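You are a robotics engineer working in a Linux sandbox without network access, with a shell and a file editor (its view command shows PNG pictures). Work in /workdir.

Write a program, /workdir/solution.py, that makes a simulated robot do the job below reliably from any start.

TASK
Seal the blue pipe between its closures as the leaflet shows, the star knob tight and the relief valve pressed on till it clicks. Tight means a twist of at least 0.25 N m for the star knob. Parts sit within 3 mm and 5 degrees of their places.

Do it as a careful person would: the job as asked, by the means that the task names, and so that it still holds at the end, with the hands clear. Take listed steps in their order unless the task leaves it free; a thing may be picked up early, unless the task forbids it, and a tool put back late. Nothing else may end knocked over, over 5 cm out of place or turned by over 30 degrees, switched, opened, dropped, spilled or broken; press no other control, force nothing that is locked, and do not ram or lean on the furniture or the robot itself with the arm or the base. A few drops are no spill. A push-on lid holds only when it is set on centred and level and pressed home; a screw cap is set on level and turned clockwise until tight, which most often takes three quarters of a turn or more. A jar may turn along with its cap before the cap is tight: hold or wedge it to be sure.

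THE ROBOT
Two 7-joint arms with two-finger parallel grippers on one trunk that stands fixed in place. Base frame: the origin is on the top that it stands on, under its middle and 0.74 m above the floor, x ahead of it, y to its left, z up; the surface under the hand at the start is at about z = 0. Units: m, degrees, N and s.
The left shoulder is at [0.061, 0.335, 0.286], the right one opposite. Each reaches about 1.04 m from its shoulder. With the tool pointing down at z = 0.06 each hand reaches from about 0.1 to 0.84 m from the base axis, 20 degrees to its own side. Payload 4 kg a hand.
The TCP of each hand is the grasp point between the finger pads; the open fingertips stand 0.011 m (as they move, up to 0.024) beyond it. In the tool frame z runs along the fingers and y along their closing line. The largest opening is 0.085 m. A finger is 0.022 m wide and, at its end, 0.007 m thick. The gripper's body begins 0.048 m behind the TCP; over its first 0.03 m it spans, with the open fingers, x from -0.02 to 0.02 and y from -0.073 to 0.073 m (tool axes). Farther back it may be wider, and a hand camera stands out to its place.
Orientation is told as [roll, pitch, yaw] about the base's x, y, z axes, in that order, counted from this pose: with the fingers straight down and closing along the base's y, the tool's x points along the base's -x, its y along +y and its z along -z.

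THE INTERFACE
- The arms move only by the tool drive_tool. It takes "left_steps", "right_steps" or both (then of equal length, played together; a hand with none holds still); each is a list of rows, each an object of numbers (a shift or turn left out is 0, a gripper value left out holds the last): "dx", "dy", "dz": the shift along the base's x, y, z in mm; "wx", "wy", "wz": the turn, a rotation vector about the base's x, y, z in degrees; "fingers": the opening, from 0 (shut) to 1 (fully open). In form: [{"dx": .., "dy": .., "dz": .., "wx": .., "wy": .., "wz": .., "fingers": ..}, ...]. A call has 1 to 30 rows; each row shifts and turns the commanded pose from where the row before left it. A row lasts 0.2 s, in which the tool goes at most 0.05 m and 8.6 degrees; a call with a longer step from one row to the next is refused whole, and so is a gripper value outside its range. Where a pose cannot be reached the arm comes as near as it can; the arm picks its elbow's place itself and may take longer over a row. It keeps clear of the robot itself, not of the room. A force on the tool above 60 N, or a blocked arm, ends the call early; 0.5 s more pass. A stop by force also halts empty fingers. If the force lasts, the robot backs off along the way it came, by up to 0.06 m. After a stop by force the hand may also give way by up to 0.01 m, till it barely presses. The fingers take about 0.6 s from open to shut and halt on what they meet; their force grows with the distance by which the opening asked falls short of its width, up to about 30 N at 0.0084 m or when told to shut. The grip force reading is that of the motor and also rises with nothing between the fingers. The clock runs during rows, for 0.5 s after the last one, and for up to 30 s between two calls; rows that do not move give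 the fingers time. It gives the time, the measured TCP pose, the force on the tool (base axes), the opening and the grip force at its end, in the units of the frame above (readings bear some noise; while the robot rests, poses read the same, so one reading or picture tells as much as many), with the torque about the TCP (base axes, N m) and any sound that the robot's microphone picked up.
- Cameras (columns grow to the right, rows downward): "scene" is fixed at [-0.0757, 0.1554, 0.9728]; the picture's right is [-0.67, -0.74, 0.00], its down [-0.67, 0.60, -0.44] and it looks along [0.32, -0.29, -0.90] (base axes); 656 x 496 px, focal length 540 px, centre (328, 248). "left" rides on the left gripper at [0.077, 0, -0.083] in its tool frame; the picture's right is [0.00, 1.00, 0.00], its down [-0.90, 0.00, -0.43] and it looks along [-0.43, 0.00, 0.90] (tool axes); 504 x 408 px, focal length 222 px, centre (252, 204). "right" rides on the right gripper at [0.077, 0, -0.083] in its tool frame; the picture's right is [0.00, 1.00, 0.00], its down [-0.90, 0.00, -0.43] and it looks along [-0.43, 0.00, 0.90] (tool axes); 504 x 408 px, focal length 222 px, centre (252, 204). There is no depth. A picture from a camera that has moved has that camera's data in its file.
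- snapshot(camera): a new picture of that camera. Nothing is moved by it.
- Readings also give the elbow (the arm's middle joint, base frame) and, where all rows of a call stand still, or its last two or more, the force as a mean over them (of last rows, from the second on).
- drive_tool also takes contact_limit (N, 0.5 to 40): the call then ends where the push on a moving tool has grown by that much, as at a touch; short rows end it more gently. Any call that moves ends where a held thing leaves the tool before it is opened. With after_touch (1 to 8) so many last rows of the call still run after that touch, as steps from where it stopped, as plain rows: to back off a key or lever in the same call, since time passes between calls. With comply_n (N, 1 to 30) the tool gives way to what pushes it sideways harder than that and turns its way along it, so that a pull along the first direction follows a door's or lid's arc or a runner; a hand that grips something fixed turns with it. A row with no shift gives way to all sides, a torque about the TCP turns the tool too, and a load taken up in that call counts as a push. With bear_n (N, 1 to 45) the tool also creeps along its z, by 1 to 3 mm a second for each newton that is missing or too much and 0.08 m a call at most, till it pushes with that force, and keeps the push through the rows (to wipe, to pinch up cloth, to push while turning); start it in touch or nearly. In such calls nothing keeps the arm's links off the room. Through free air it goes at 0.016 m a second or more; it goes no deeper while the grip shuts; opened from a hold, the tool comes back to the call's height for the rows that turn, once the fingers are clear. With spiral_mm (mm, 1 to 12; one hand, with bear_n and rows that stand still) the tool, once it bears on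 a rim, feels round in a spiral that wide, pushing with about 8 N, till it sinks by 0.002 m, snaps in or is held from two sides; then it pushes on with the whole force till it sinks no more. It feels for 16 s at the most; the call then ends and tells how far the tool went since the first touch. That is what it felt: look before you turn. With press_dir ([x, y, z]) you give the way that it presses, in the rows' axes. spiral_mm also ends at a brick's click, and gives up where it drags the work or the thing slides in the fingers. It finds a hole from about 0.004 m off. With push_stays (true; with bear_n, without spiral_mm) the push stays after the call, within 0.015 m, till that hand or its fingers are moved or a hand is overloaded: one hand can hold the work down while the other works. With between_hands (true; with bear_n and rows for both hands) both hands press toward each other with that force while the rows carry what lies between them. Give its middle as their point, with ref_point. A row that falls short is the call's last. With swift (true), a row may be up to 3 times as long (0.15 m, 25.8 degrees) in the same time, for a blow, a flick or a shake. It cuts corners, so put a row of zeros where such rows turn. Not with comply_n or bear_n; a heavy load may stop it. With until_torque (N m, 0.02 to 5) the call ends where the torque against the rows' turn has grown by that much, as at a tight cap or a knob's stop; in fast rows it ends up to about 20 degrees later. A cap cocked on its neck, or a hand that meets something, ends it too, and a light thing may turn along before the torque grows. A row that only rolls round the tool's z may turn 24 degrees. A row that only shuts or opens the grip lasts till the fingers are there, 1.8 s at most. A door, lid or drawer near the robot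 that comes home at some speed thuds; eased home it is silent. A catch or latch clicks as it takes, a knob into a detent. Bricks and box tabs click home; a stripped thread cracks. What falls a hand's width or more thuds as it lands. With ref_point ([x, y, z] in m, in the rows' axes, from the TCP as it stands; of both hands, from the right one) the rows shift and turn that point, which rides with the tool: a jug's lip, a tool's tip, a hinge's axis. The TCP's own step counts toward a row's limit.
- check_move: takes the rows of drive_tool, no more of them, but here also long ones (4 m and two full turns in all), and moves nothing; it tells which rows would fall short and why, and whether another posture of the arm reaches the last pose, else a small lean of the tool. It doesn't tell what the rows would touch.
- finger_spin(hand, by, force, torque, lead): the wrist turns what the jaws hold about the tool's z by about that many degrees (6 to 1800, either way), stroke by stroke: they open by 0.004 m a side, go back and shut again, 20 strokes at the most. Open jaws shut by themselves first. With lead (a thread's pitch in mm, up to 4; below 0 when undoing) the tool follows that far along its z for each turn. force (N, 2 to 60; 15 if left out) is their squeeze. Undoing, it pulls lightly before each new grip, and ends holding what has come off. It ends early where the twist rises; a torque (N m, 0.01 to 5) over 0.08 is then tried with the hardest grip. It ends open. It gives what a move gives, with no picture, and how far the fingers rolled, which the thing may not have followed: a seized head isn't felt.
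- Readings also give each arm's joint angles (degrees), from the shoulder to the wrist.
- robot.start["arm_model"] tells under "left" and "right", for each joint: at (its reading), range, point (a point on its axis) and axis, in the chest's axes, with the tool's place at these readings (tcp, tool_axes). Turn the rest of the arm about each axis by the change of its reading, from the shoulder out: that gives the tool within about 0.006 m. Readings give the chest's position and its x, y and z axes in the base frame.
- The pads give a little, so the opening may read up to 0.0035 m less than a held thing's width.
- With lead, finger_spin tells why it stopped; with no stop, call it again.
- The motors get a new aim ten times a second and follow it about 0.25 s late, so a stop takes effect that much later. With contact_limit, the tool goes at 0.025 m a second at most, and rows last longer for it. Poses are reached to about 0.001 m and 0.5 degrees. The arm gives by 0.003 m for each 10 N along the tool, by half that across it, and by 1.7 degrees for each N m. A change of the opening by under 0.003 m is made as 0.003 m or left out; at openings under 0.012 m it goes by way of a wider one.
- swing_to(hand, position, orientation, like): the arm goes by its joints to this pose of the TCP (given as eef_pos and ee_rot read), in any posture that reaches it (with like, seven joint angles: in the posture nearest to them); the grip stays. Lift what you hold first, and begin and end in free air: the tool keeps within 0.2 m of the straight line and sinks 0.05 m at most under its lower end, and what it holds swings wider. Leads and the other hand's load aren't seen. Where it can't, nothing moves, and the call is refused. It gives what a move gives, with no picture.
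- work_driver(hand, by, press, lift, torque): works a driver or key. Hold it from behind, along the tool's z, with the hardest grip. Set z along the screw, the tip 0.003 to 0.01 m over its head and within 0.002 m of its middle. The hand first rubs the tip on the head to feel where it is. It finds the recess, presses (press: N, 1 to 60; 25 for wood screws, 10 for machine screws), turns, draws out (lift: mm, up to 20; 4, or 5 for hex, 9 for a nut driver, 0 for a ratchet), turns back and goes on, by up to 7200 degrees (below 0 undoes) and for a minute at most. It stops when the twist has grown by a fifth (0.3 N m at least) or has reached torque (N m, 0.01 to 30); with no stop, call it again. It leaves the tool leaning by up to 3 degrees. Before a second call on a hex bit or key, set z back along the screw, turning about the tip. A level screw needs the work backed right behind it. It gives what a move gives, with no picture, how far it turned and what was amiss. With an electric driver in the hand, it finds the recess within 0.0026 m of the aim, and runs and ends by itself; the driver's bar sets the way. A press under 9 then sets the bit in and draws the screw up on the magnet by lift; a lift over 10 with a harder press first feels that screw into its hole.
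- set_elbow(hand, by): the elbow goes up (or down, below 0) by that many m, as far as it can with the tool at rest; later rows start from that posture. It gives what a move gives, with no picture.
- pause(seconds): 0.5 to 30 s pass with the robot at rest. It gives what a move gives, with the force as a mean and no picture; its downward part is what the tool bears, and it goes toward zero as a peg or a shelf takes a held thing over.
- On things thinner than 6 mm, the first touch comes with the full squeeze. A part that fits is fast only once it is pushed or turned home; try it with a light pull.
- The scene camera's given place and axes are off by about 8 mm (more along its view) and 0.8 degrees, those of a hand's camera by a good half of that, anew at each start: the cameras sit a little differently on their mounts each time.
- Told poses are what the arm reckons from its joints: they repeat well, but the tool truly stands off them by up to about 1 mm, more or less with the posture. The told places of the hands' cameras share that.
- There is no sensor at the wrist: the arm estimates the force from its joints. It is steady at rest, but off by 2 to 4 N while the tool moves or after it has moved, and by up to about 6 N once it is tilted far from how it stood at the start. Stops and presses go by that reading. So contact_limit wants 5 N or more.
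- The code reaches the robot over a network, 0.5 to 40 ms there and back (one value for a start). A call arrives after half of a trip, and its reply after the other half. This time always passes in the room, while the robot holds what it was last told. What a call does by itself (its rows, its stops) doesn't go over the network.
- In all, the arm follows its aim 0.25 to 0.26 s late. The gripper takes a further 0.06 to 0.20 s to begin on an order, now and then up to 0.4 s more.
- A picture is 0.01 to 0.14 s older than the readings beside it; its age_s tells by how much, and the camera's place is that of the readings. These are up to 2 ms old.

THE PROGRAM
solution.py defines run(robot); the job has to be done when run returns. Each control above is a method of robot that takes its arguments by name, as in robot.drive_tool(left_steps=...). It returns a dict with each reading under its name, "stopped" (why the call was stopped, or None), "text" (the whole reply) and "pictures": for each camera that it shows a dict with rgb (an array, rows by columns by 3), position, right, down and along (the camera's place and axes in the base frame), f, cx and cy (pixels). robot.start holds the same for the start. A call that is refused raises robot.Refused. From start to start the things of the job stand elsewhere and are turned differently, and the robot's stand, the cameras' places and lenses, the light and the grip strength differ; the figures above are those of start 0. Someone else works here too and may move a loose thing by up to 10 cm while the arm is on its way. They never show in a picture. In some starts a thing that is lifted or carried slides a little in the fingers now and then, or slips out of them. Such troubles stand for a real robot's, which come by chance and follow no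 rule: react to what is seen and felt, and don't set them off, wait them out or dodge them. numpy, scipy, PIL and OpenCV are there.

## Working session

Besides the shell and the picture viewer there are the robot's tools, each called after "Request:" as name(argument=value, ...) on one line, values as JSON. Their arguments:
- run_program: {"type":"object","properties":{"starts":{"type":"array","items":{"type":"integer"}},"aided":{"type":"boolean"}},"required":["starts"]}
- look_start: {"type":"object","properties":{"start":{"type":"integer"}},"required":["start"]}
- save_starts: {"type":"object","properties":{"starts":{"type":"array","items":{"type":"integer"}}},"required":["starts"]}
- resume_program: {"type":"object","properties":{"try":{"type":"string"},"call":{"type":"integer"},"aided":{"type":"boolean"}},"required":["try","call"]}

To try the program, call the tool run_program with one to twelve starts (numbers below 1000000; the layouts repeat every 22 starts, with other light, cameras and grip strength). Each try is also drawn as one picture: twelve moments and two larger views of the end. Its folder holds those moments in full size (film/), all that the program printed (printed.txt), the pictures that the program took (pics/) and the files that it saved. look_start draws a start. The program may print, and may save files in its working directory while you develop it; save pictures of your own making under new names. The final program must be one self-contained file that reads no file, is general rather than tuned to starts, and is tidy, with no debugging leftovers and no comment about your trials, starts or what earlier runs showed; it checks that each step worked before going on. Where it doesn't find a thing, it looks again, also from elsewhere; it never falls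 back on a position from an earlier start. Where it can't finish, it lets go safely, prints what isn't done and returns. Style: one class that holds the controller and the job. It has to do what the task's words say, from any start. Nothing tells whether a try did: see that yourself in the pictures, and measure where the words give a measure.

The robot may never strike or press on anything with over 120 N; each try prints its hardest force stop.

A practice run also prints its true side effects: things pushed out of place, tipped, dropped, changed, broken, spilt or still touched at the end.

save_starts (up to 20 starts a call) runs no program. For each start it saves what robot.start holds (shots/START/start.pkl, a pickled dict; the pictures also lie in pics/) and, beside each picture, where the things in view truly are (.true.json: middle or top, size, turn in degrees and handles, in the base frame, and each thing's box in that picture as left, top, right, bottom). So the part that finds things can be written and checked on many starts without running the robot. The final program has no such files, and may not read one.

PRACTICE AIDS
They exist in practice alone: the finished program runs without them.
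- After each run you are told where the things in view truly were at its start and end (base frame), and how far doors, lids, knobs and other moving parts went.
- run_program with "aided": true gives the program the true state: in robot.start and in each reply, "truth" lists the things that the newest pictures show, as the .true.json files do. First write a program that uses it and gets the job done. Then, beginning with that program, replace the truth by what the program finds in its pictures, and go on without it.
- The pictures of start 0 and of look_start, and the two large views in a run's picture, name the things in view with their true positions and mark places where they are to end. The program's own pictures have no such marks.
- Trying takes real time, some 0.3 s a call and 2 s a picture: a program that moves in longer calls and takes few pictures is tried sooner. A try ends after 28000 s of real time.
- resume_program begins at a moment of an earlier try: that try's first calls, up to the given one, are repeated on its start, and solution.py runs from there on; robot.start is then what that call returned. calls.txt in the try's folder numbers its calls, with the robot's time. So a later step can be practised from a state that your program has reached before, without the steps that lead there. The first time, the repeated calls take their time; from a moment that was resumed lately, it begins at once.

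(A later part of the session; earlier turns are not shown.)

```bash
cd /workdir; cat src/a_head.py src/b_robot.py
```

```text
"""Assembles the pipe pressure test rig in the order of its leaflet.

Parts are found by colour and measured by fitting their outlines to single pictures. The arms travel above
everything on the bench and come down only along straight lines that were checked for clearance.
Lengths are in metres, except in the tables of shapes, which are in millimetres.
"""
from contextlib import suppress
from itertools import product

import cv2
import numpy as np
from scipy.spatial.transform import Rotation


class Bag:
    """A record of named values."""

    def __init__(self, **values):
        vars(self).update(values)


class Setback(Exception):
    """A step did not work out and has to be begun again."""


class NoWay(Setback):
    """An arm cannot travel to a posture. Nothing has been touched."""


# Geometry

UP = np.array([0.0, 0.0, 1.0])
FLAT = np.array([1.0, 1.0, 0.0])


def unit(vectors):
    return vectors / np.maximum(np.linalg.norm(vectors, axis=-1, keepdims=True), 1e-12)


def turned(yaw, pitch=0.0, roll=0.0):
    return Rotation.from_euler("xyz", np.stack(np.broadcast_arrays(roll, pitch, yaw), -1), degrees=True).as_matrix()


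def heading(vector):
    return np.degrees(np.arctan2(vector[1], vector[0]))


def angle_between(one, other):
    return np.degrees(np.arccos(np.clip(one @ other, -1, 1)))


def levelled(axis, rotation):
    """The rotation nearest to this one that points the axis straight up."""
    normal = np.cross(rotation @ axis, UP)
    return Rotation.from_rotvec(unit(normal) * angle_between(rotation @ axis, UP), degrees=True).as_matrix() @ rotation


def from_segment(points, start, end):
    span = np.subtract(end, start) + 1e-9
    share = np.clip(((points - start) * span).sum(-1) / (span * span).sum(-1), 0, 1)
    return np.linalg.norm(points - start - share[..., None] * span, axis=-1)


def lathe(*profile, x=0.0, y=0.0, sides=36):
    """Corners of a convex turned shape, from (radius, height) pairs."""
    angles = np.pi / 2 + np.arange(sides) * 2 * np.pi / sides
    return np.vstack([np.c_[x + r * np.cos(angles), y + r * np.sin(angles), np.full(sides, z)]
                      for r, z in profile]) / 1000


def block(xs, ys, zs):
    return np.stack(np.meshgrid(xs, ys, zs), -1).reshape(-1, 3) / 1000


def body(colour, *pieces, kind="solid"):
    """Convex pieces whose joint outline shows in pictures; other kinds are a "bore" and single "edges"."""
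    return Bag(colour=colour, pieces=pieces, kind=kind)


def drum(centre, axis, radius, length):
    """The signed distance from a cylinder, as a function of points."""
    def distance(points):
        along = (points - centre) @ axis
        across = np.sqrt(np.maximum(((points - centre) ** 2).sum(-1) - along ** 2, 0)) - radius
        along = np.abs(along) - length / 2
        return np.hypot(np.maximum(along, 0), np.maximum(across, 0)) + np.minimum(np.maximum(along, across), 0)
    return distance


def wedge(pose, faces):
    """The signed distance from a convex solid with faces (nx, ny, nz, offset), as a function of points."""
    faces = np.array(faces, float)
    return lambda points: ((points - pose.centre) @ (pose.turn @ faces[:, :3].T) - faces[:, 3]).max(-1)


# The robot

HANDS = ("left", "right")
OTHER = {"left": "right", "right": "left"}
WITHOUT_PADS, WITH_PADS = slice(38), slice(52)
FINGERS_DOWN = np.diag([-1.0, 1.0, -1.0])
FULL_OPENING = 0.085
PAD_HALF_WIDTH = 0.011
LEVERS = np.array([0.5, 0.55, 0.4, 0.45, 0.25, 0.3, 0.08])
TRUNK = [((0, 0, 0), (0, 0, 0.02), 0.06), ((-0.09, 0, 0.09), (0.055, 0, 0.09), 0.036),
         ((0, 0, 0.1), (-0.165, 0, 0.71), 0.03), ((-0.13, -0.07, 0.82), (-0.13, 0.07, 0.82), 0.09)]
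OPEN_FINGER = np.reshape([
    (-10.73, 42.6, -23.99, -10.67, 42.6, 4.99), (-5.44, 42.6, 10.9, 5.75, 42.6, 10.88),
    (10.42, 42.56, 8.31, 9.91, 48.82, 9.19), (7.06, 55.92, -4.81, 7.03, 56, -21.31),
    (10.72, 25.1, -53.58, 10.35, 33.68, -43.54), (10.38, 8.45, -48.41, 10.27, 14.87, -48.35),
    (10.39, 1.34, -50.16, 10.37, 6.84, -48.67), (10.56, 15.25, -49.05, 10.47, 15.28, -50.49),
    (8.15, 16.93, -50.02, 7.84, 20.6, -51.7), (7.4, 60.95, -31.31, 7.39, 66.32, -33.28),
    (8.52, 20.55, -52.23, 8.25, 22.91, -54.25)], (-1, 2, 3)) / 1000
OPEN_JAWS = body("dark", *OPEN_FINGER, *OPEN_FINGER[:, ::-1] * (1, -1, 1), kind="edges")


def pointing(yaw, tilt, roll=0.0):
    return turned(yaw, tilt, roll) @ FINGERS_DOWN


def fingertip(width):
    """How far the fingers reach beyond the TCP at this opening."""
    return 0.011 + 0.92 * (np.sqrt(0.0572 ** 2 - (width / 2 - 0.0047) ** 2) - 0.0429)


def hand_balls(width):
    """Balls (x, y, z, radius) that fill the hand in the tool frame: those of the pads, and all others."""
    tip, half = fingertip(width), width / 2
    pad = [(x, half + 0.0035, tip - back, 0.0045) for x in (-0.007, 0.007) for back in (0.004, 0.016, 0.03)]
    pad += [(0, half + 0.007, tip - 0.024, 0.008)]
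    side = [(0, half + 0.012, tip - 0.046, 0.016), (0, half + 0.016, tip - 0.064, 0.018), (0, 0.046, -0.075, 0.02),
            (0, 0.014, -0.068, 0.02), (0.05, 0.024, -0.172, 0.026), (-0.043, 0.008, -0.091, 0.016),
            (-0.043, 0.008, -0.107, 0.016)]
    middle = [(0.082, 0, -0.096, 0.02), (0.055, 0, -0.112, 0.012), (0.022, 0, -0.105, 0.017),
              (-0.022, 0, -0.105, 0.017), (0, 0, -0.122, 0.042), (0, 0, -0.16, 0.043), (0, 0, -0.2, 0.043),
              (0, 0, -0.24, 0.043), (0, 0, -0.275, 0.048), (0, 0, -0.31, 0.054)]
    mirror = (1, -1, 1, 1)
    return np.vstack([pad, np.multiply(pad, mirror)]), np.vstack([side, np.multiply(side, mirror), middle])


def hand_pieces(width):
    """Convex pieces of the hand, in the tool frame, that stand in its own camera's picture."""
    tip, half = 1000 * fingertip(width), 500 * width
    pad = block((-11, 11), (half, half + 13), (tip - 38, tip))
    link = np.vstack([block((-14, 14), (half, half + 26), tip - 40), block((-19, 19), (12, 66), -66)])
    return [pad, link, pad * (1, -1, 1), link * (1, -1, 1), block((-20, 20), (-45, 45), (-70, -50))]


# The things of the job

def part(name, colour, radius, length, *pieces, bore=(), pitches=(0, 90), usual=1, spins=(0,), count=1, alike=False,
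         underside=None):
    """A round part about its z axis. It rests at one of the pitches, mostly the first; alike ends may be swapped.

    Its underside may be marked by a ring: a colour, circles where the ring may be, and one circle beside it.
    """
    bodies = [body(colour, *pieces)] + [body(colour, *bore, kind="bore")] * bool(bore)
    return Bag(name=name, colour=colour, radius=radius / 1000, length=length / 1000, bodies=bodies,
               corners=np.vstack(pieces), pitches=pitches, usual=usual, spins=spins, count=count, alike=alike,
               slender=length > 2 * radius, underside=underside)


SEAL = part("seal", "black", 20, 16, lathe((20, -8), (20, 0)), lathe((15.7, 0), (15.7, 6), (14, 8)),
            bore=(lathe((11.7, -8)), lathe((12, 8))), pitches=(0, 180, 90), usual=2, count=2)
CORE = part("filler core", "cream", 10.5, 114, lathe((10.5, -57), (10.5, 56), (9.5, 57)), alike=True)
PIPE = part("pipe", "blue", 20, 120, lathe((20, -60), (20, 60)), alike=True)
CLOSURE = part("top closure", "red", 26, 20, lathe((26, -10), (26, 9), (25, 10)), pitches=(0, 90, 180),
               underside=("dark", [lathe((radius, -9)) for radius in (19.5, 20.5, 21.5)], lathe((16, -6))))
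KNOB = part("star knob", "black", 19, 23, lathe((16.3, -1), (16.3, 9.4), (14.4, 11.5)), lathe((9, -11.5), (9, 0)),
            *(lathe((7.5, -1), (7.5, 9.4), (5.6, 11.5), x=-11.9, sides=16) @ turned(72 * lobe) for lobe in range(5)),
            pitches=(0, 53, 90, 180), spins=(0, 24, 48), underside=("brass", [lathe((7, -11.5))], lathe((14, -1))))
VALVE = part("relief valve", "brass", 11, 40, lathe((9.9, -20), (11.2, -18.7), (11.2, -7.3), (9.9, -6)),
             lathe((8.7, -10), (8.7, 14)), lathe((9.5, 10), (10.8, 11.3), (10.8, 18.7), (9.5, 20)),
             pitches=(0, 90, 180), usual=2)
PEG = part("peg", "blue", 30, 8, lathe((30, -4), (30, 4)), pitches=(0,))
PARTS = (SEAL, PEG, CORE, PIPE, CLOSURE, KNOB, VALVE)

ROD = Bag(x=-0.022, radius=0.004, top=0.187)
NIPPLE = Bag(x=0.058, radius=0.01, top=0.04)
PLATE_TOP = 0.02
PLATE_FACES = [(1, 0, 0, 0.08), (-1, 0, 0, 0.08), (0, 1, 0, 0.045), (0, -1, 0, 0.045), (0, 0, 1, PLATE_TOP)]
PLATE_HOLES = [(x, y) for x in (-70, 70) for y in (-35, 35)]
PLATE_BODIES = [body("black", *(lathe((4, 20), x=x, y=y, sides=16) for x, y in PLATE_HOLES)),
                body(None, block((-79.5, 79.5), (-44.5, 44.5), 19))]
NIPPLE_BODY = body("brass", lathe((10, 20), (10, 26), x=58, sides=6), lathe((5, 26), (5, 38), (3.5, 40), x=58))
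PLATE_MARKS = [("brass", lathe((0, 28), x=58, sides=1)[0], lathe((22, 28), x=58, sides=8))] + [
    ("black", lathe((0, 20), x=x, y=y, sides=1)[0], lathe((7.5, 20), x=x, y=y, sides=8)) for x, y in PLATE_HOLES]

LEAFLET_LEAN = turned(0, 0, 60)
LEAFLET_FACES = [(1, 0, 0, 0.21), (-1, 0, 0, 0.21), (0, 1, 0, 0.193), (*LEAFLET_LEAN[:, 2], 0), (0, 0, 1, 0.265)]
LEAFLET_SHEET = block(np.linspace(-210, 210, 8), np.linspace(0, 305, 6), 0) @ LEAFLET_LEAN.T
LEAFLET_MARKS = [(colour, LEAFLET_LEAN @ (x, y, 0) / 1000, lathe((ring, 0), x=x, y=y, sides=8) @ LEAFLET_LEAN.T)
                 for colour, x, y, ring in [
                     ("red", -51, 138, 26), ("red", 50, 105, 26), ("red", -11, 172, 16), ("red", -109, 70, 18),
                     ("blue", -109, 42, 22), ("blue", 148, 232, 22), ("blue", 120, 140, 28), ("blue", -154, 104, 24),
                     ("brass", 147, 42, 18), ("brass", 155, 140, 18), ("black", -154, 140, 22),
                     ("black", 50, 141, 20), ("black", -51, 226, 24), ("black", -113, 172, 16),
                     ("black", 92, 172, 16), ("black", -11, 262, 16), ("black", -155, 199, 24),
                     ("black", 85, 42, 28)]]
SHELVED_FACES = [(0, -1, 0, 0.15), (0, 0, 1, 0.18)]
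CLUTTER, CRUISE, STANDOFF = 0.205, 0.235, 0.08
TIGHTENING_TORQUE = 0.45
AROUND = np.vstack([np.zeros(3), turned([0, 180, 60, 240, 120, 300])[:, :, 0]])
SLANTS = (0, -15, 15, -30, 30, -38, 38, -45, 45, -55, 55, -65, 65)
LYING_SLANTS = (90, -90, 75, -75, 105, -105)
SLIPS = [Bag(drop=0, swivel=0, spread=(0.0002, 0.0007, 0.0002, 0.01, 0.004), reaches=(4, 3), doubt=0)] + [
    Bag(drop=drop, swivel=0, spread=(0.0005, 0.0007, 0.002, 0.01, 0.02), reaches=(8, 4, 3), doubt=0.07)
    for drop in (0.002, 0.007, 0.013)] + [
    Bag(drop=0, swivel=swivel, spread=(0.004, 0.0007, 0.002, 0.01, 0.2), reaches=(16, 8, 4, 3), doubt=0.15)
    for swivel in (0, -30, 30)]


def task(name, kind, post, foot, width, low, deep=0, proud=0, play=0, flipped=False, force=10, slants=SLANTS):
    """A step of the leaflet.

    The part's foot ends at this height, and stands proud of it until it is turned or pressed home. It has this play
    on its post. It is held where it has this width, the fingers this low above its foot and this deep past its axis.
    """
    return Bag(name=name, kind=kind, post=post, foot=foot / 1000, rest=(foot + proud) / 1000, width=width / 1000,
               low=low / 1000, deep=deep / 1000, play=play / 1000, turn=turned(0, 180 * flipped), force=force,
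               slants=slants, squeeze=(width - 7) / 1000 if kind is SEAL else 0)


STEPS = [task("lower seal", SEAL, ROD, foot=20, width=31.4, low=8.5, play=7),
         task("filler core", CORE, ROD, foot=20, width=21, low=98, deep=8),
         task("pipe", PIPE, ROD, foot=28, width=40, low=100, deep=8, play=5),
         task("upper seal", SEAL, ROD, foot=140, width=40, low=9.5, play=7, flipped=True),
         task("top closure", CLOSURE, ROD, foot=152, width=52, low=5),
         task("star knob", KNOB, ROD, foot=172, width=36, low=10, proud=7, force=6, slants=(0,)),
         task("relief valve", VALVE, NIPPLE, foot=28, width=21.4, low=26, proud=5.5)]


def inverted(step):
    """The step as it would be for its part upside down."""
    if step.kind is SEAL:
        return next(other for other in STEPS if other.kind is SEAL and other is not step)
    return Bag(**{**vars(step), "turn": turned(0, 180), "low": 0.003 if step.kind is KNOB else step.low})


def lies(turn):
    return abs(turn[2, 2]) < 0.9


def hold_for(step, hand, slant, lying=False):
    """The part's pose in the tool frame at which the tool has this slant once the part is upright.

    A slender part that is lying is taken so that the fingers clear the bench.
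    """
    kind, tip, upright = step.kind, fingertip(step.width), pointing(0, slant)
    if lying and kind.slender:
        sine, cosine = np.abs(upright[2, [2, 0]])
        anchor = np.array([0, 0, tip - min((kind.radius - 0.002 - PAD_HALF_WIDTH * sine) / cosine, 0.008)])
        height = kind.length - 0.014
    else:
        anchor = np.array([0 if step.deep else -0.008 * np.clip(slant / 20, -1, 1), 0, tip - step.deep])
        lowest = min(upright[2] @ (x, 0, tip) for x in (-PAD_HALF_WIDTH, PAD_HALF_WIDTH))
        height = step.low + upright[2] @ anchor - lowest
    return Bag(hand=hand, centre=anchor + (kind.length / 2 - height) * upright[2], turn=upright.T @ step.turn)


def stances(thing, top, slant):
    """The tool's rotations for taking a thing whose top points this way with such a slant.

    An upright star knob is taken with one lobe on one pad and two on the other.
    """
    if not lies(thing.turn):
        return pointing(heading(thing.turn[:, 0]) + np.arange(90, 450, 36 if thing.kind is KNOB else 15), slant)
    tilts = slant + np.array([1, -1]) * angle_between(top, UP)
    return pointing(heading(top) + np.array([0, 180]), tilts)[np.abs(tilts) < 58]


def righted(hold, goal, rotation):
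    """The tool's rotation nearest to this one at which the held part stands or lies as at the goal."""
    axis = hold.turn[:, 2]
    return levelled(unit(axis * axis[2] - UP) if lies(goal.turn) else axis * goal.turn[2, 2], rotation)


def on_spot(kind, spot, turn):
    """The pose of a part that rests so on the bench."""
    return Bag(kind=kind, centre=spot - (kind.corners @ turn[2]).min() * UP, turn=turn)


# Pictures

TINTS = {"red": (1.0, 0.26), "blue": (-0.3, -0.32), "cream": (0.09, 0.23), "brass": (0.23, 0.7)}
BLOB_LEVELS = {"blue": (0.25, 0.55), "cream": (0.5,), "red": (0.4,), "brass": (0.55,), "black": (0.85, 1.3, 1.8)}
BALL = unit(block((-1, 0, 1), (-1, 0, 1), (-1, 0, 1))) * 1.05


def balanced(rgb):
    """The picture scaled so that the bench top is about (1, 1, 1)."""
    rgb = rgb.astype(np.float32) + 4
    some = rgb[::4, ::4].reshape(-1, 3)
    some = some[some.mean(1) >= np.median(some.mean(1))]
    tints, cast = np.log(some / some.mean(1, keepdims=True)), np.zeros(3)
    for spread in (0.2, 0.1, 0.05, 0.05):
        weights = np.exp(-((tints - cast) ** 2).sum(1) / spread ** 2) + 1e-12
        cast = weights @ tints / weights.sum()
    white = np.exp(cast) * np.average(some.mean(1), weights=weights)
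    return cv2.GaussianBlur(rgb / white.astype(np.float32), (0, 0), 0.6)


def likeness(rgb, colour):
    logs = np.log(rgb)
    tint = logs[..., :2] - logs[..., 1:]
< truncated lines 306-422 >
...     for shape in bodies:
            points, normals = outline(view, shape, centre, turn)
            total += len(points)
            shown = visible(view, points) if len(points) else np.zeros(0, bool)
            if shown.any():
                points, normals = points[shown], normals[shown]
                pixels, depth = project(view, points), (points - view.origin) @ view.axes[2:].T
                rate = np.c_[normals * view.focal, -((pixels - view.middle) * normals).sum(1)] @ view.axes / depth
                gaps, trust = edges(view, shape.colour, pixels, normals, reach)
                rows.append(np.c_[rate, np.cross(points - centre, rate), np.ones(len(rate)), gaps - moved[6], trust])
        if not rows:
            return Bag(centre=centre, turn=turn, quality=0.0, shown=0.0)
        rows, step = np.vstack(rows), np.zeros(7)
        rates, gaps, trust = rows[:, :7], rows[:, 7], rows[:, 8]
        for scale in reach * np.array([1, 0.5, 0.3, 0.3]):
            weighted = rates.T * trust / (1 + ((gaps - rates @ step) / scale) ** 2)
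            step = np.linalg.solve(weighted @ rates + prior, weighted @ gaps - prior @ moved)
        moved += step
        centre, turn = centre + step[:3], Rotation.from_rotvec(step[3:6]).as_matrix() @ turn
    agreement = trust * np.exp(-((gaps - rates @ step) / 0.9) ** 2)
    return Bag(centre=centre, turn=turn, quality=agreement.sum() / (len(gaps) + 2), shown=len(gaps) / total)


def spotted(view, marks, centres, yaws):
    """For each pose on the bench, how many of the marks stand out from the ring around them."""
    turns, score = turned(yaws), np.zeros(len(yaws))
    for colour, middle, ring in marks:
        points = centres[:, None] + np.vstack([middle, ring]) @ turns.transpose(0, 2, 1)
        like = sample(view.like[colour], project(view, points))
        contrast = like[:, 0] - np.sort(like[:, 1:], 1)[:, -3]
        score += np.where(visible(view, points[:, 0]), np.clip(2 * contrast, 0, 1.2) - 0.2, 0)
    return score


def match(view, marks, random):
    """The best pose on the bench for a pattern of marks, taking each coloured patch for one of them."""
    best, yaws = Bag(score=0.0), np.arange(0.0, 360.0, 2.0)
    for colour in {mark[0] for mark in marks} & {"red", "brass"}:
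        for blob in blobs(view, colour, view.cover > 0):
            for middle in (mark[1] for mark in marks if mark[0] == colour):
                spot = at_height(view, centroid(blob), middle[2])
                if np.linalg.norm(spot) < 1.2:
                    centres = spot - turned(yaws) @ middle
                    scores = spotted(view, marks, centres, yaws)
                    if scores.max() > best.score:
                        best = Bag(score=scores.max(), centre=centres[scores.argmax()], yaw=yaws[scores.argmax()])
    if best.score > 0:
        size = np.mean([np.linalg.norm(ring - middle, axis=1).mean() for _, middle, ring in marks])
        centres = best.centre + 0.25 * size * random.normal(size=(600, 3)) * FLAT
        yaws = best.yaw + 100 * size * random.normal(size=600)
        scores = spotted(view, marks, centres, yaws)
        top = np.argsort(-scores)[:12]
        best = Bag(score=scores.max(), centre=centres[top].mean(0), turn=turned(yaws[top].mean()))
    return best


def on_plate(plate, point):
    """Whether the point lies over the base plate."""
    return bool(plate) and wedge(plate, PLATE_FACES[:4])(point) < 0


def resting(view, kind, blob, turn, floor=None):
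    """The part put down so that it covers the patch, and how well it does. One that fell may be on the base plate."""
    if floor is None:
        raised = kind in view.fallen and resting(view, kind, blob, turn, PLATE_TOP)
        return raised if raised and on_plate(view.known_plate, raised.centre) else resting(view, kind, blob, turn, 0)
    corners = kind.corners @ turn.T
    pixel = aim = centroid(blob)
    for _ in range(2):
        centre = at_height(view, pixel, floor - corners[:, 2].min())
        polygon = cv2.convexHull(project(view, centre + corners).astype(np.float32))
        pixel = pixel + aim - centroid(polygon)
    shared = cv2.intersectConvexConvex(blob, polygon)[0]
    overlap = shared / (cv2.contourArea(blob) + cv2.contourArea(polygon) - shared)
    return Bag(kind=kind, centre=centre, turn=turn, overlap=overlap)


def rests(view, kind, blob):
    """The ways in which a part may rest to make this patch."""
    if kind is CORE:
        guess = resting(view, kind, blob, np.eye(3), PEG.length)
        around = project(view, guess.centre * FLAT + lathe((21, 8), sides=12))
        if np.median(sample(view.like[PEG.colour], around)) > 0.2:
            return [guess]
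    guesses = []
    for pitch in kind.pitches if resting(view, kind, blob, np.eye(3)).overlap > 0.15 else ():
        yaws = kind.spins if pitch % 90 == 0 else range(0, 360, 30)
        if pitch == 90:
            yaw = max(range(0, 180, 15), key=lambda a: resting(view, kind, blob, turned(a, 90)).overlap)
            yaws = [yaw] if kind.alike else [yaw, yaw + 180]
        guesses += [resting(view, kind, blob, turned(yaw, pitch)) for yaw in yaws]
    return guesses


def uncertainty(view, point):
    """How far off a point on the bench may be that is placed by this picture."""
    sight = point - view.origin
    return view.doubt * (sight @ sight) / max(-sight[2] - 0.03, 0.005)


def ring_shows(view, thing):
    """How clearly (from -1 to 1) the ring on the part's underside shows."""
    colour, circles, beside = thing.kind.underside
    points = thing.centre + np.array([beside, *circles]) @ thing.turn.T
    like = likeness(sample(view.rgb, project(view, points)), colour)
    return np.clip(np.median(like[1:].max(0) - like[0]) / 0.15 - 1.3, -1, 1)


def measure(view, thing):
    """Fits a resting part to the picture. An unusual rest is believed less readily, unless the part has fallen."""
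    kind, pitch = thing.kind, round(angle_between(thing.turn[:, 2], UP))
    spin = 0.3 if lies(thing.turn) or kind is KNOB else 0
    found = fit(view, kind.bodies, thing.centre, thing.turn, [0.01, 0.01, 0, 0, 0, spin])
    found.kind, found.error = kind, uncertainty(view, found.centre) / max(found.shown, 0.1) ** 2
    unusual = pitch not in kind.pitches[:kind.usual] and kind not in view.fallen
    found.credit = found.quality * found.shown ** 0.5 - 0.12 * unusual
    if kind.underside and pitch == 180:
        found.credit += 0.4 * found.quality * ring_shows(view, found)
    return found


def same_rest(one, other):
    agreement = one.turn[:, 2] @ other.turn[:, 2]
    return one.kind is other.kind and (abs(agreement) if one.kind.alike else agreement) > 0.8


def same_spot(one, other):
    reach = min(one.error + other.error + one.kind.radius, 0.06) if one.kind.colour == other.kind.colour else 0.015
    return np.linalg.norm(one.centre - other.centre) < reach


def recognise(view, blob, kinds, known):
    """The part that explains a patch best. The lead that it has over its rivals is handed on between pictures."""
    guesses = [guess for kind in kinds for guess in rests(view, kind, blob)]
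    least = max([0.62] + [guess.overlap - 0.15 for guess in guesses])
    found = [measure(view, guess) for guess in guesses if guess.overlap >= least]
    for thing in found:
        thing.lead = thing.credit + max((old.lead for old in known if same_spot(old, thing) and same_rest(old, thing)),
                                        default=0)
    best = max(found, key=lambda thing: thing.lead, default=None)
    if best:
        best.lead = min([0.15] + [best.lead - rival.lead for rival in found if not same_rest(rival, best)])
    return best


class PipeTestJob:
    """Controls both arms and does the job."""

    def __init__(self, robot):
        self.robot, self.state = robot, robot.start
        self.random = np.random.default_rng(0)
        self.arms = {hand: self.read_arm(hand) for hand in HANDS}
        self.mounts = {hand: Bag(pictures=[]) for hand in HANDS}
        self.plate = self.leaflet = self.wall = self.held = self.hold = None
        self.loose, self.seated, self.fallen, self.viewpoints = [], [], [], []
        self.failures, self.clicked = 0, False
        centres, radii = (np.concatenate(both) for both in zip(*map(self.body_of, HANDS)))
        ways = turned(np.arange(0, 360, 30))[:, :, 0]
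        extents = (centres @ ways.T + radii[:, None]).max(0).clip(0.3) + 0.04
        self.first_room = wedge(Bag(centre=0, turn=np.eye(3)), np.c_[ways, extents])
        self.search_around = (self.position("left") + self.position("right")) / 4

    # Readings and kinematics

    def position(self, hand):
        return np.array(self.state[hand + "_eef_pos"])

    def rotation(self, hand):
        roll, pitch, yaw = self.state[hand + "_ee_rot"]
        return pointing(yaw, pitch, roll)

    def joints(self, hand):
        return np.radians(self.state[hand + "_joint angles"])

    def width(self, hand):
        return self.state[hand + "_grip_width"]

    def grip_force(self, hand):
        return self.state[hand + "_grip_force"]

    def upward_force(self, hand):
        return self.state[hand + "_contact_force"][2]

    def read_arm(self, hand):
        model, chest = self.state["arm_model"][hand], np.array(self.state["chest position"])
        arm = Bag(at=np.radians(model["at"]), points=model["point"] + chest, axes=unit(np.array(model["axis"])),
                  tcp=model["tcp"] + chest, tool=Rotation.from_matrix(np.transpose(model["tool_axes"])).as_matrix())
        arm.low, arm.high = np.radians(model["range"]).T
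        arm.cross = np.cross(np.eye(3), arm.axes[:, None])
        tcp, tool, points, axes = (x[0] for x in self.forward(arm, np.zeros((1, 7))))
        arm.shoulder = np.append(points[0, :2], points[1, 2])
        arm.lengths = np.diff([*points[1::2, 2], tcp[2]])
        arm.signs, arm.upright = np.sign(axes.sum(1)), tool
        return arm

    @staticmethod
    def forward(arm, joints):
        """TCP, tool axes, joint points and joint axes for each row of joint angles."""
        turn, shift = np.tile(np.eye(3), (len(joints), 1, 1)), np.zeros((len(joints), 3))
        points, axes = [], []
        for i, angle in enumerate((joints - arm.at).T[:, :, None, None]):
            points.append(turn @ arm.points[i] + shift)
            axes.append(turn @ arm.axes[i])
            cross = arm.cross[i]
            turn = turn @ (np.eye(3) + np.sin(angle) * cross + (1 - np.cos(angle)) * (cross @ cross))
            shift = points[-1] - turn @ arm.points[i]
        return turn @ arm.tcp + shift, turn @ arm.tool, np.stack(points, 1), np.stack(axes, 1)

    def converge(self, arm, joints, position, rotation, rounds):
        """The nearest joint angles that reach the poses, and the room left to the limits (below 0: not reached)."""
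        for step in range(rounds + 1):
            tcp, tool, points, axes = self.forward(arm, joints)
            error = np.hstack([position - tcp, np.cross(tool, rotation, axis=-2).sum(-1) / 2])
            if step < rounds:
                rates = np.concatenate([np.cross(axes, tcp[:, None] - points), axes], 2)
                normal = rates.transpose(0, 2, 1) @ rates + 2e-5 * np.eye(6)
                joints = joints + np.clip((rates @ np.linalg.solve(normal, error[..., None]))[..., 0], -0.3, 0.3)
        room = np.minimum(joints - arm.low, arm.high - joints).min(1)
        return joints, np.where(np.linalg.norm(error, axis=1) < 1e-3, room, -1.0)

    def postures(self, arm, position, rotation, swivels=(0, -25, 25)):
        """Elbow-up solutions for the poses, and the index of the pose that each belongs to."""
        def euler(matrix, flip):
            sign = np.where(flip, -1.0, 1.0)
            return [np.arctan2(sign * matrix[:, 1, 2], sign * matrix[:, 0, 2]),
                    sign * np.arccos(np.clip(matrix[:, 2, 2], -1, 1)),
                    np.arctan2(sign * matrix[:, 2, 1], -sign * matrix[:, 2, 0])]

        upper, fore, hand = arm.lengths
        index, swivel, flip = (x.ravel() for x in np.meshgrid(np.arange(len(position)), np.radians(swivels), [0, 1]))
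        reach = position[index] - hand * rotation[index, :, 2] - arm.shoulder
        span, along = np.linalg.norm(reach, axis=1, keepdims=True), unit(reach)
        cosine = np.clip((upper ** 2 + span ** 2 - fore ** 2) / (2 * upper * span), -1, 1)
        above = unit(UP - along * along[:, 2:])
        outward = np.cos(swivel)[:, None] * above + np.sin(swivel)[:, None] * np.cross(along, above)
        first = cosine * along + np.sqrt(1 - cosine ** 2) * outward
        second, hinge = unit(reach - upper * first), np.cross(outward, along)
        shoulder, elbow = (np.stack([np.cross(hinge, link), hinge, link], 2) for link in (first, second))
        wrist = elbow.transpose(0, 2, 1) @ rotation[index] @ arm.upright.T
        bend = np.arccos(np.clip((first * second).sum(1), -1, 1))
        joints = arm.signs * np.stack([*euler(shoulder, shoulder[:, 2, 0] > 0), bend, *euler(wrist, flip)], 1)
        near = (bend > 0.3) & (np.abs(joints[:, 4]) < 2.4) & np.all((joints > arm.low) & (joints < arm.high), 1)
        index = index[near]
        joints, room = self.converge(arm, joints[near], position[index], rotation[index], 3)
        return joints[room > 0.06], index[room > 0.06]

    def track(self, arm, joints, shift):
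        """The joint angles along a straight shift of the tool, and the least room to the limits on the way."""
        position, rotation = self.forward(arm, joints)[:2]
        count = int(np.linalg.norm(shift, axis=-1).max(initial=0) / 0.025) + 1
        path, room = [joints], np.ones(len(joints))
        for step in range(1, count + 1):
            joints, left = self.converge(arm, joints, position + shift * step / count, rotation, 2)
            smooth = (np.abs(joints - path[-1]).max(1) < 0.35) & (joints[:, 3] > 0.3)
            room = np.minimum(room, np.where(smooth, left, -1))
            path.append(joints)
        return np.stack(path, 1), room

    def balls(self, hand, joints, width):
        """Balls that fill the upper arm (7), the forearm (7), the hand (24), its pads (14) and what it holds."""
        tcp, tool, points, _ = self.forward(self.arms[hand], joints)
        local = np.vstack(hand_balls(width)[::-1])
        if self.held and self.held.hand == hand:
            kind = self.held.kind
            along = np.linspace(-1, 1, 5)[:, None] * max(kind.length / 2 - kind.radius / 2, 0)
            local = np.vstack([local, np.c_[self.held.centre + along * self.held.turn[:, 2], [kind.radius] * 5]])
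        share = np.linspace(0, 1, 8)[:-1, None]
        shoulder, elbow, wrist = (points[:, i, None] for i in (1, 3, 5))
        centres = np.concatenate([elbow + share * (shoulder - elbow), wrist + (1 - share) * (elbow - wrist),
                                  tcp[:, None] + local[:, :3] @ tool.transpose(0, 2, 1)], 1)
        return centres, np.concatenate([np.full(7, 0.055), [0.06], np.full(6, 0.046), local[:, 3]])
```

```bash
cd /workdir; sed -n 300,425p src/a_head.py; cat src/c_see.py
```

```text
    return cv2.GaussianBlur(rgb / white.astype(np.float32), (0, 0), 0.6)


def likeness(rgb, colour):
    logs = np.log(rgb)
    tint = logs[..., :2] - logs[..., 1:]
    if colour in ("dark", "black"):
        return -logs.mean(-1) / 0.6 - 2 * np.linalg.norm(tint, axis=-1) * (colour == "black")
    typical = np.array(TINTS[colour], np.float32)
    typical /= typical @ typical
    share, aside = tint @ typical, np.abs(tint[..., 0] * typical[1] - tint[..., 1] * typical[0])
    return np.clip(np.minimum(share - aside, 3 - share), 0, 1)


def project(view, points):
    local = (points - view.origin) @ view.axes.T
    return (local[..., :2] / np.maximum(local[..., 2:], 1e-3) * view.focal + view.middle).clip(-9000, 9000)


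def at_height(view, pixel, height):
    ray = np.append((pixel - view.middle) / view.focal, 1) @ view.axes
    return view.origin + ray * (height - view.origin[2]) / min(ray[2], -0.02)


def sample(image, pixels, mode=cv2.INTER_LINEAR):
    flat = pixels.reshape(len(pixels), -1, 2).astype(np.float32)
    values = cv2.remap(image, flat, None, mode, borderMode=cv2.BORDER_REPLICATE)
    return values.reshape(pixels.shape[:-1] + image.shape[2:])


def cover(view, pieces, farthest=np.inf):
    """Notes that these convex pieces hide whatever lies beyond them."""
    for corners in pieces:
        distance = min(np.linalg.norm(corners - view.origin, axis=1).max(), farthest)
        corners = corners[(corners - view.origin) @ view.axes[2] > 0.008]
        if len(corners) > 2:
            polygon = cv2.convexHull(np.rint(project(view, corners)).astype(np.int32))
            (left, top), (right, bottom) = polygon.min((0, 1)).clip(0), (polygon.max((0, 1)) + 1).clip(0)
            window = view.cover[top:bottom, left:right]
            if window.size:
                shade = cv2.fillConvexPoly(window.copy(), polygon - np.int32([left, top]), float(distance))
                np.minimum(window, shade, out=window)


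def visible(view, points):
    pixels = project(view, points)
    inside = np.all((pixels > 2) & (pixels < np.array(view.cover.shape[::-1]) - 3), -1)
    return inside & (np.linalg.norm(points - view.origin, axis=-1) <= sample(view.cover, pixels, cv2.INTER_NEAREST))


def blobs(view, colour, free):
    """Convex outlines of the patches of one colour."""
    for level in BLOB_LEVELS[colour]:
        mask = ((view.like[colour] > level) & free).astype(np.uint8)
        for line in cv2.findContours(mask, cv2.RETR_LIST, cv2.CHAIN_APPROX_SIMPLE)[0]:
            if cv2.contourArea(line, True) < -8:
                yield cv2.convexHull(np.vstack([line + shift for shift in 0.45 * BALL[:, :2]]).astype(np.float32))


def centroid(polygon):
    moments = cv2.moments(polygon)
    return np.array([moments["m10"], moments["m01"]]) / max(moments["m00"], 1e-9)


def outline(view, shape, centre, turn):
    """Points on the outline of a body in space, and the outward direction at each in the picture."""
    rings = []
    for piece in shape.pieces:
        corners = centre + piece @ turn.T
        if shape.kind != "edges":
            order = cv2.convexHull(project(view, corners).astype(np.float32), returnPoints=False)[:, 0]
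            corners = corners[np.append(order, order[0])]
        pixels = project(view, corners)
        sides = np.diff(pixels, axis=0)
        normals = unit(sides[:, ::-1] * (1, -1))
        ends = np.append(0, np.cumsum(np.linalg.norm(sides, axis=1)))
        count = 12 if shape.kind == "edges" else int(np.clip(ends[-1] / 2.5, 8, 120))
        stops = (np.arange(count) + 0.5) / count * ends[-1]
        rings.append(Bag(points=np.stack([np.interp(stops, ends, values) for values in corners.T], 1),
                         outward=normals[np.searchsorted(ends, stops).clip(1, len(normals)) - 1],
                         normals=normals, offsets=(pixels[:-1] * normals).sum(1)))
    points, outward = np.vstack([ring.points for ring in rings]), np.vstack([ring.outward for ring in rings])
    owner = np.repeat(np.arange(len(rings)), [len(ring.points) for ring in rings])
    keep, pixels = np.ones(len(points), bool), project(view, points)
    for number, ring in enumerate(rings if shape.kind != "edges" else ()):
        inside = (pixels @ ring.normals.T - ring.offsets).max(1) < 0
        keep &= (owner == number) | (inside == (shape.kind == "bore"))
    return points[keep], outward[keep] * (-1 if shape.kind == "bore" else 1)


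def edges(view, colour, pixels, normals, reach):
    """How far along each normal the colour ends, and how clearly it does."""
    steps = np.arange(-reach - 2, reach + 2.1, 0.5)
    rays = pixels[:, None] + normals[:, None] * steps[:, None]
    sideways = 0.7 * normals[:, None, ::-1] * (1, -1)
    rgb = (sample(view.rgb, rays + sideways) + sample(view.rgb, rays - sideways)) / 2
    slope = np.linalg.norm(rgb[:, 2:] - rgb[:, :-2], axis=2)
    if colour is None:
        drop = np.clip(slope[:, 3:-3] / rgb[:, 4:-4].mean(2) / 0.12, 0, 1)
    else:
        like = likeness(rgb, colour)
        if colour == "blue":  # Its sheen leaves little colour at the pipe's dark rim.
            like = np.clip(likeness(rgb, "dark"), like, np.minimum(5 * like, 1))
        drop = np.clip(like[:, :-8] - like[:, 8:], 0, 1)
    rows = np.arange(len(pixels))[:, None]
    best = (slope[:, 3:-3] * drop * np.exp(-(steps[4:-4] / reach) ** 2 / 2)).argmax(1)[:, None]
    near = best + np.arange(7)
    peak = np.maximum(slope[rows, near] - 0.6 * slope[rows, near].max(1, keepdims=True), 0) + 1e-9
    return (peak * steps[near + 1]).sum(1) / peak.sum(1), np.clip(2 * drop[rows, best][:, 0] - 0.4, 0, 1)


def fit(view, bodies, centre, turn, spread, frame=np.eye(3), reaches=(5, 3, 2)):
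    """Moves the bodies until their outline lies on the picture's edges.

    The spread tells how far they may be expected to shift along (m) and turn about (rad) the frame's axes.
    A seventh unknown takes up the blur that makes dark things look thinner.
    """
    prior = np.eye(7) / 0.4
    prior[:6, :6] = np.kron(np.eye(2), frame.T) / np.maximum(spread, 1e-6)[:, None]
    prior, moved = prior.T @ prior, np.zeros(7)
    for reach in reaches:
        rows, total = [], 0
        for shape in bodies:
            points, normals = outline(view, shape, centre, turn)
            total += len(points)
            shown = visible(view, points) if len(points) else np.zeros(0, bool)

    # Seeing

    def calibrate(self, hand, view):
        """Finds the hand camera's pose in the tool frame from where the open jaws show in its pictures."""
        tool, mount = self.rotation(hand), self.mounts[hand]
        told = Bag(**{**vars(view), "origin": (view.origin - self.position(hand)) @ tool, "axes": view.axes @ tool})
        if not mount.pictures:
            mount.origin, mount.axes = told.origin, told.axes
        if self.width(hand) < FULL_OPENING - 0.001 or len(mount.pictures) > 7:
            return
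        mount.pictures.append(view.rgb)
        told.rgb = np.mean(mount.pictures, 0)
        points, normals = (x[::2] for x in outline(told, OPEN_JAWS, np.zeros(3), np.eye(3)))
        shifts = block(*[np.arange(-14, 14.1, 1.4)] * 3)
        pixels = project(told, shifts[:, None] + points)
        dark = cv2.GaussianBlur(likeness(told.rgb, "dark"), (0, 0), 1.2)
        drops = (sample(dark, pixels - 1.5 * normals) - sample(dark, pixels + 1.5 * normals)).clip(0, 1).sum(1)
        starts = [shifts[number] for number in np.argsort(-drops)[:5]]
        jaws = max((fit(told, [OPEN_JAWS], start, np.eye(3), [0.01] * 6, reaches=(5, 3, 2, 2))
                    for start in starts), key=lambda found: found.quality * found.shown)
        mount.origin, mount.axes = (told.origin - jaws.centre) @ jaws.turn, told.axes @ jaws.turn
        mount.q = jaws.quality

    def develop(self, camera, picture):
        """A picture with its corrected camera, its colours and the places where the robot stands in the way."""
        view = Bag(origin=np.array(picture["position"]), focal=picture["f"], rgb=balanced(picture["rgb"]), doubt=0.02,
                   axes=np.array([picture["right"], picture["down"], picture["along"]]),
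                   middle=np.array([picture["cx"], picture["cy"]]) - 0.5)
        view.like = {colour: likeness(view.rgb, colour) for colour in BLOB_LEVELS}
        view.cover = np.full(view.rgb.shape[:2], np.inf, np.float32)
        if camera in HANDS:
            self.calibrate(camera, view)
            tcp, tool, mount = self.position(camera), self.rotation(camera), self.mounts[camera]
            view.origin, view.axes, view.doubt = tcp + tool @ mount.origin, mount.axes @ tool.T, 0.004
            cover(view, [tcp + piece @ tool.T for piece in hand_pieces(self.width(camera))], 0)
        balls = [(np.add(start, share * np.subtract(end, start)), radius)
                 for start, end, radius in TRUNK for share in np.linspace(0, 1, 16)]
        for hand, arm in self.arms.items():
            centres, radii = self.balls(hand, self.joints(hand)[None], self.width(hand))
            balls += list(zip(centres[0], radii))[:14 if hand == camera else None]
            balls += [(arm.shoulder * (1, 1, share), 0.05) for share in np.linspace(0, 1, 8)]
        cover(view, [np.maximum(centre + radius * BALL, (-9, -9, 0)) for centre, radius in balls])
        return view

    def look(self, camera, picture=None):
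        """Takes a picture and brings what is known of the bench up to date."""
        view = self.develop(camera, picture or self.robot.snapshot(camera=camera)["pictures"][camera])
        self.notice_leaflet(view)
        if self.leaflet:
            cover(view, [self.leaflet.centre + LEAFLET_SHEET @ self.leaflet.turn.T])
            self.notice_wall(view)
        if self.held and self.held.hand == camera:
            self.notice_held(view)
        self.notice_plate(view)
        view.known_plate, view.fallen = self.plate, self.fallen
        self.notice_parts(view)
        return view

    def notice_leaflet(self, view):
        if self.leaflet and self.leaflet.error < 0.006:
            return
        found = match(view, LEAFLET_MARKS, self.random)
        if found.score > 4:
            found.error = uncertainty(view, found.centre) + 0.03 / found.score
            if not self.leaflet or found.error < self.leaflet.error:
                self.leaflet = found

    def notice_wall(self, view):
        """Gathers evidence for the line behind the leaflet where the bench top meets the wall's dark rail."""
        if not self.wall:
            yaws, depths = (x.ravel() for x in np.meshgrid(np.arange(-25, 25.1, 1), np.arange(0.18, 0.42, 0.006)))
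            turns = self.leaflet.turn @ turned(yaws)
            self.wall = Bag(turns=turns, feet=self.leaflet.centre + depths[:, None] * turns[:, :, 1], views=0,
                            scores=-10 * depths - np.abs(yaws) / 10)
        wall = self.wall
        if wall.views < 10:
            line = wall.feet[:, None] + np.linspace(-0.9, 0.9, 91)[:, None] * wall.turns[:, None, :, 0]
            for gap in (0.008, 0.022):
                bench, rail = (line + side * gap * wall.turns[:, None, :, 1] for side in (-1, 1))
                rises = np.diff([sample(view.like["black"], project(view, x)) for x in (bench, rail)], axis=0)[0]
                wall.scores += ((rises - 0.5).clip(0, 1) * visible(view, bench) * visible(view, rail)).sum(1)
            wall.centre, wall.turn = wall.feet[wall.scores.argmax()], wall.turns[wall.scores.argmax()]
            wall.views += 1

    def rig_pieces(self):
        """Convex pieces of the rod and of the parts that are already in their places."""
        pieces = [self.plate.centre + lathe((5, 20), (5, 187), x=1000 * ROD.x, sides=8) @ self.plate.turn.T]
        for step in self.seated:
            place = self.place(step)
            pieces.append(place.centre + 1.04 * step.kind.corners @ place.turn.T)
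        return pieces

    def notice_plate(self, view):
        stacked = max([PLATE_TOP] + [step.foot + step.kind.length for step in self.seated if step.post is ROD])
        rod = body(None, lathe((4, min(1000 * stacked + 6, 183)), (4, 184), (3, 187), x=1000 * ROD.x))
        bodies, guesses = PLATE_BODIES + [NIPPLE_BODY, rod], []
        if self.plate:
            cover(view, self.rig_pieces())
            guesses.append(fit(view, bodies, self.plate.centre, self.plate.turn, [0.005, 0.005, 0, 0, 0, 0.05]))
        marked = None if guesses and guesses[0].quality > 0.45 else match(view, PLATE_MARKS, self.random)
        if marked and marked.score > 1.4:
            found = fit(view, bodies, marked.centre, marked.turn, [0.01, 0.01, 0, 0, 0, 0.1])
            well_known = self.plate and self.plate.error < 0.005
            if not well_known or found.quality > 0.5 and np.linalg.norm(found.centre - self.plate.centre) < 0.15:
                guesses.append(found)
        view.plate = max(guesses, key=lambda guess: guess.quality * guess.shown ** 0.5, default=None)
        view.guesses = guesses
        if view.plate and view.plate.quality * view.plate.shown ** 0.5 > 0.36:
            view.plate.error = uncertainty(view, view.plate.centre) / view.plate.shown
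            if view.plate.quality < 0.55 and not (self.plate and view.plate is guesses[0]):
                view.plate.error += 0.005
            if self.supersedes(view.plate, self.plate):
                self.plate = view.plate
        else:
            view.plate = None

    @staticmethod
    def supersedes(new, old):
        """Whether a new sighting is about as exact as the old one, or shows that the thing was moved."""
        if not old or new.error < max(1.3 * old.error, 0.002):
            return True
        return np.linalg.norm(new.centre - old.centre) > 2 * new.error

    def on_bench(self, point, fallen=False):
        """Whether a loose part can be there. Only one that fell can be on the base plate."""
        if min(np.linalg.norm((point - arm.shoulder) * FLAT) for arm in self.arms.values()) > 0.85:
            return False
        if self.wall and not -0.95 < (point - self.wall.centre) @ self.wall.turn[:, 1] < -0.02:
            return False
        if on_plate(self.plate, point):
            return fallen and np.linalg.norm(point - self.on_post(NIPPLE, point[2])) > 0.015
        return True

    def missing(self, kind):
        """How many parts of this kind must still be somewhere on the bench."""
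        return kind.count - sum(step.kind is kind for step in self.seated) - bool(self.held and self.held.kind is kind)

    def notice_parts(self, view):
        """Recognises the coloured patches, and follows or forgets the parts that no patch accounts for."""
        found, free = [], ~np.isfinite(view.cover)
        for colour in BLOB_LEVELS:
            kinds = [kind for kind in PARTS if kind.colour == colour and self.missing(kind)]
            for blob in blobs(view, colour, free) if kinds else ():
                middle = centroid(blob).tolist()
                if not any(cv2.pointPolygonTest(thing.blob, middle, False) > 0 for thing in found
                           if thing.kind.colour == colour or thing.kind is PIPE):
                    thing = recognise(view, blob, kinds, self.loose)
                    if thing and thing.credit > 0.5 and self.on_bench(thing.centre, thing.kind in self.fallen):
                        thing.blob = blob
                        found.append(thing)
        view.found = list(found)
        cover(view, [thing.centre + thing.kind.corners @ thing.turn.T for thing in found if thing.kind.alike])
        kept = []
        for old in self.loose:
            new = next((thing for thing in found if same_spot(old, thing)), None)
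            if not new:
                new = measure(view, old)
                new.lead = old.lead
                if new.credit < 0.4:
                    if new.quality > 0.3 or new.shown < 0.7 or new.error > max(2 * old.error, 0.008):
                        kept.append(old)
                    continue
                found.append(new)
            if not self.supersedes(new, old):
                found = [old if thing is new else thing for thing in found]
        for thing in found:
            thing.view = view
        self.loose = []
        for thing in sorted(found + kept, key=lambda thing: 10 * thing.error - thing.credit):
            if self.missing(thing.kind) and not any(same_spot(thing, other) for other in self.loose):
                self.loose.append(thing)

    def believed(self, kind):
        """The most credible sightings of a kind of part, no more than there can be."""
        return [thing for thing in self.loose if thing.kind is kind][:self.missing(kind)]
```

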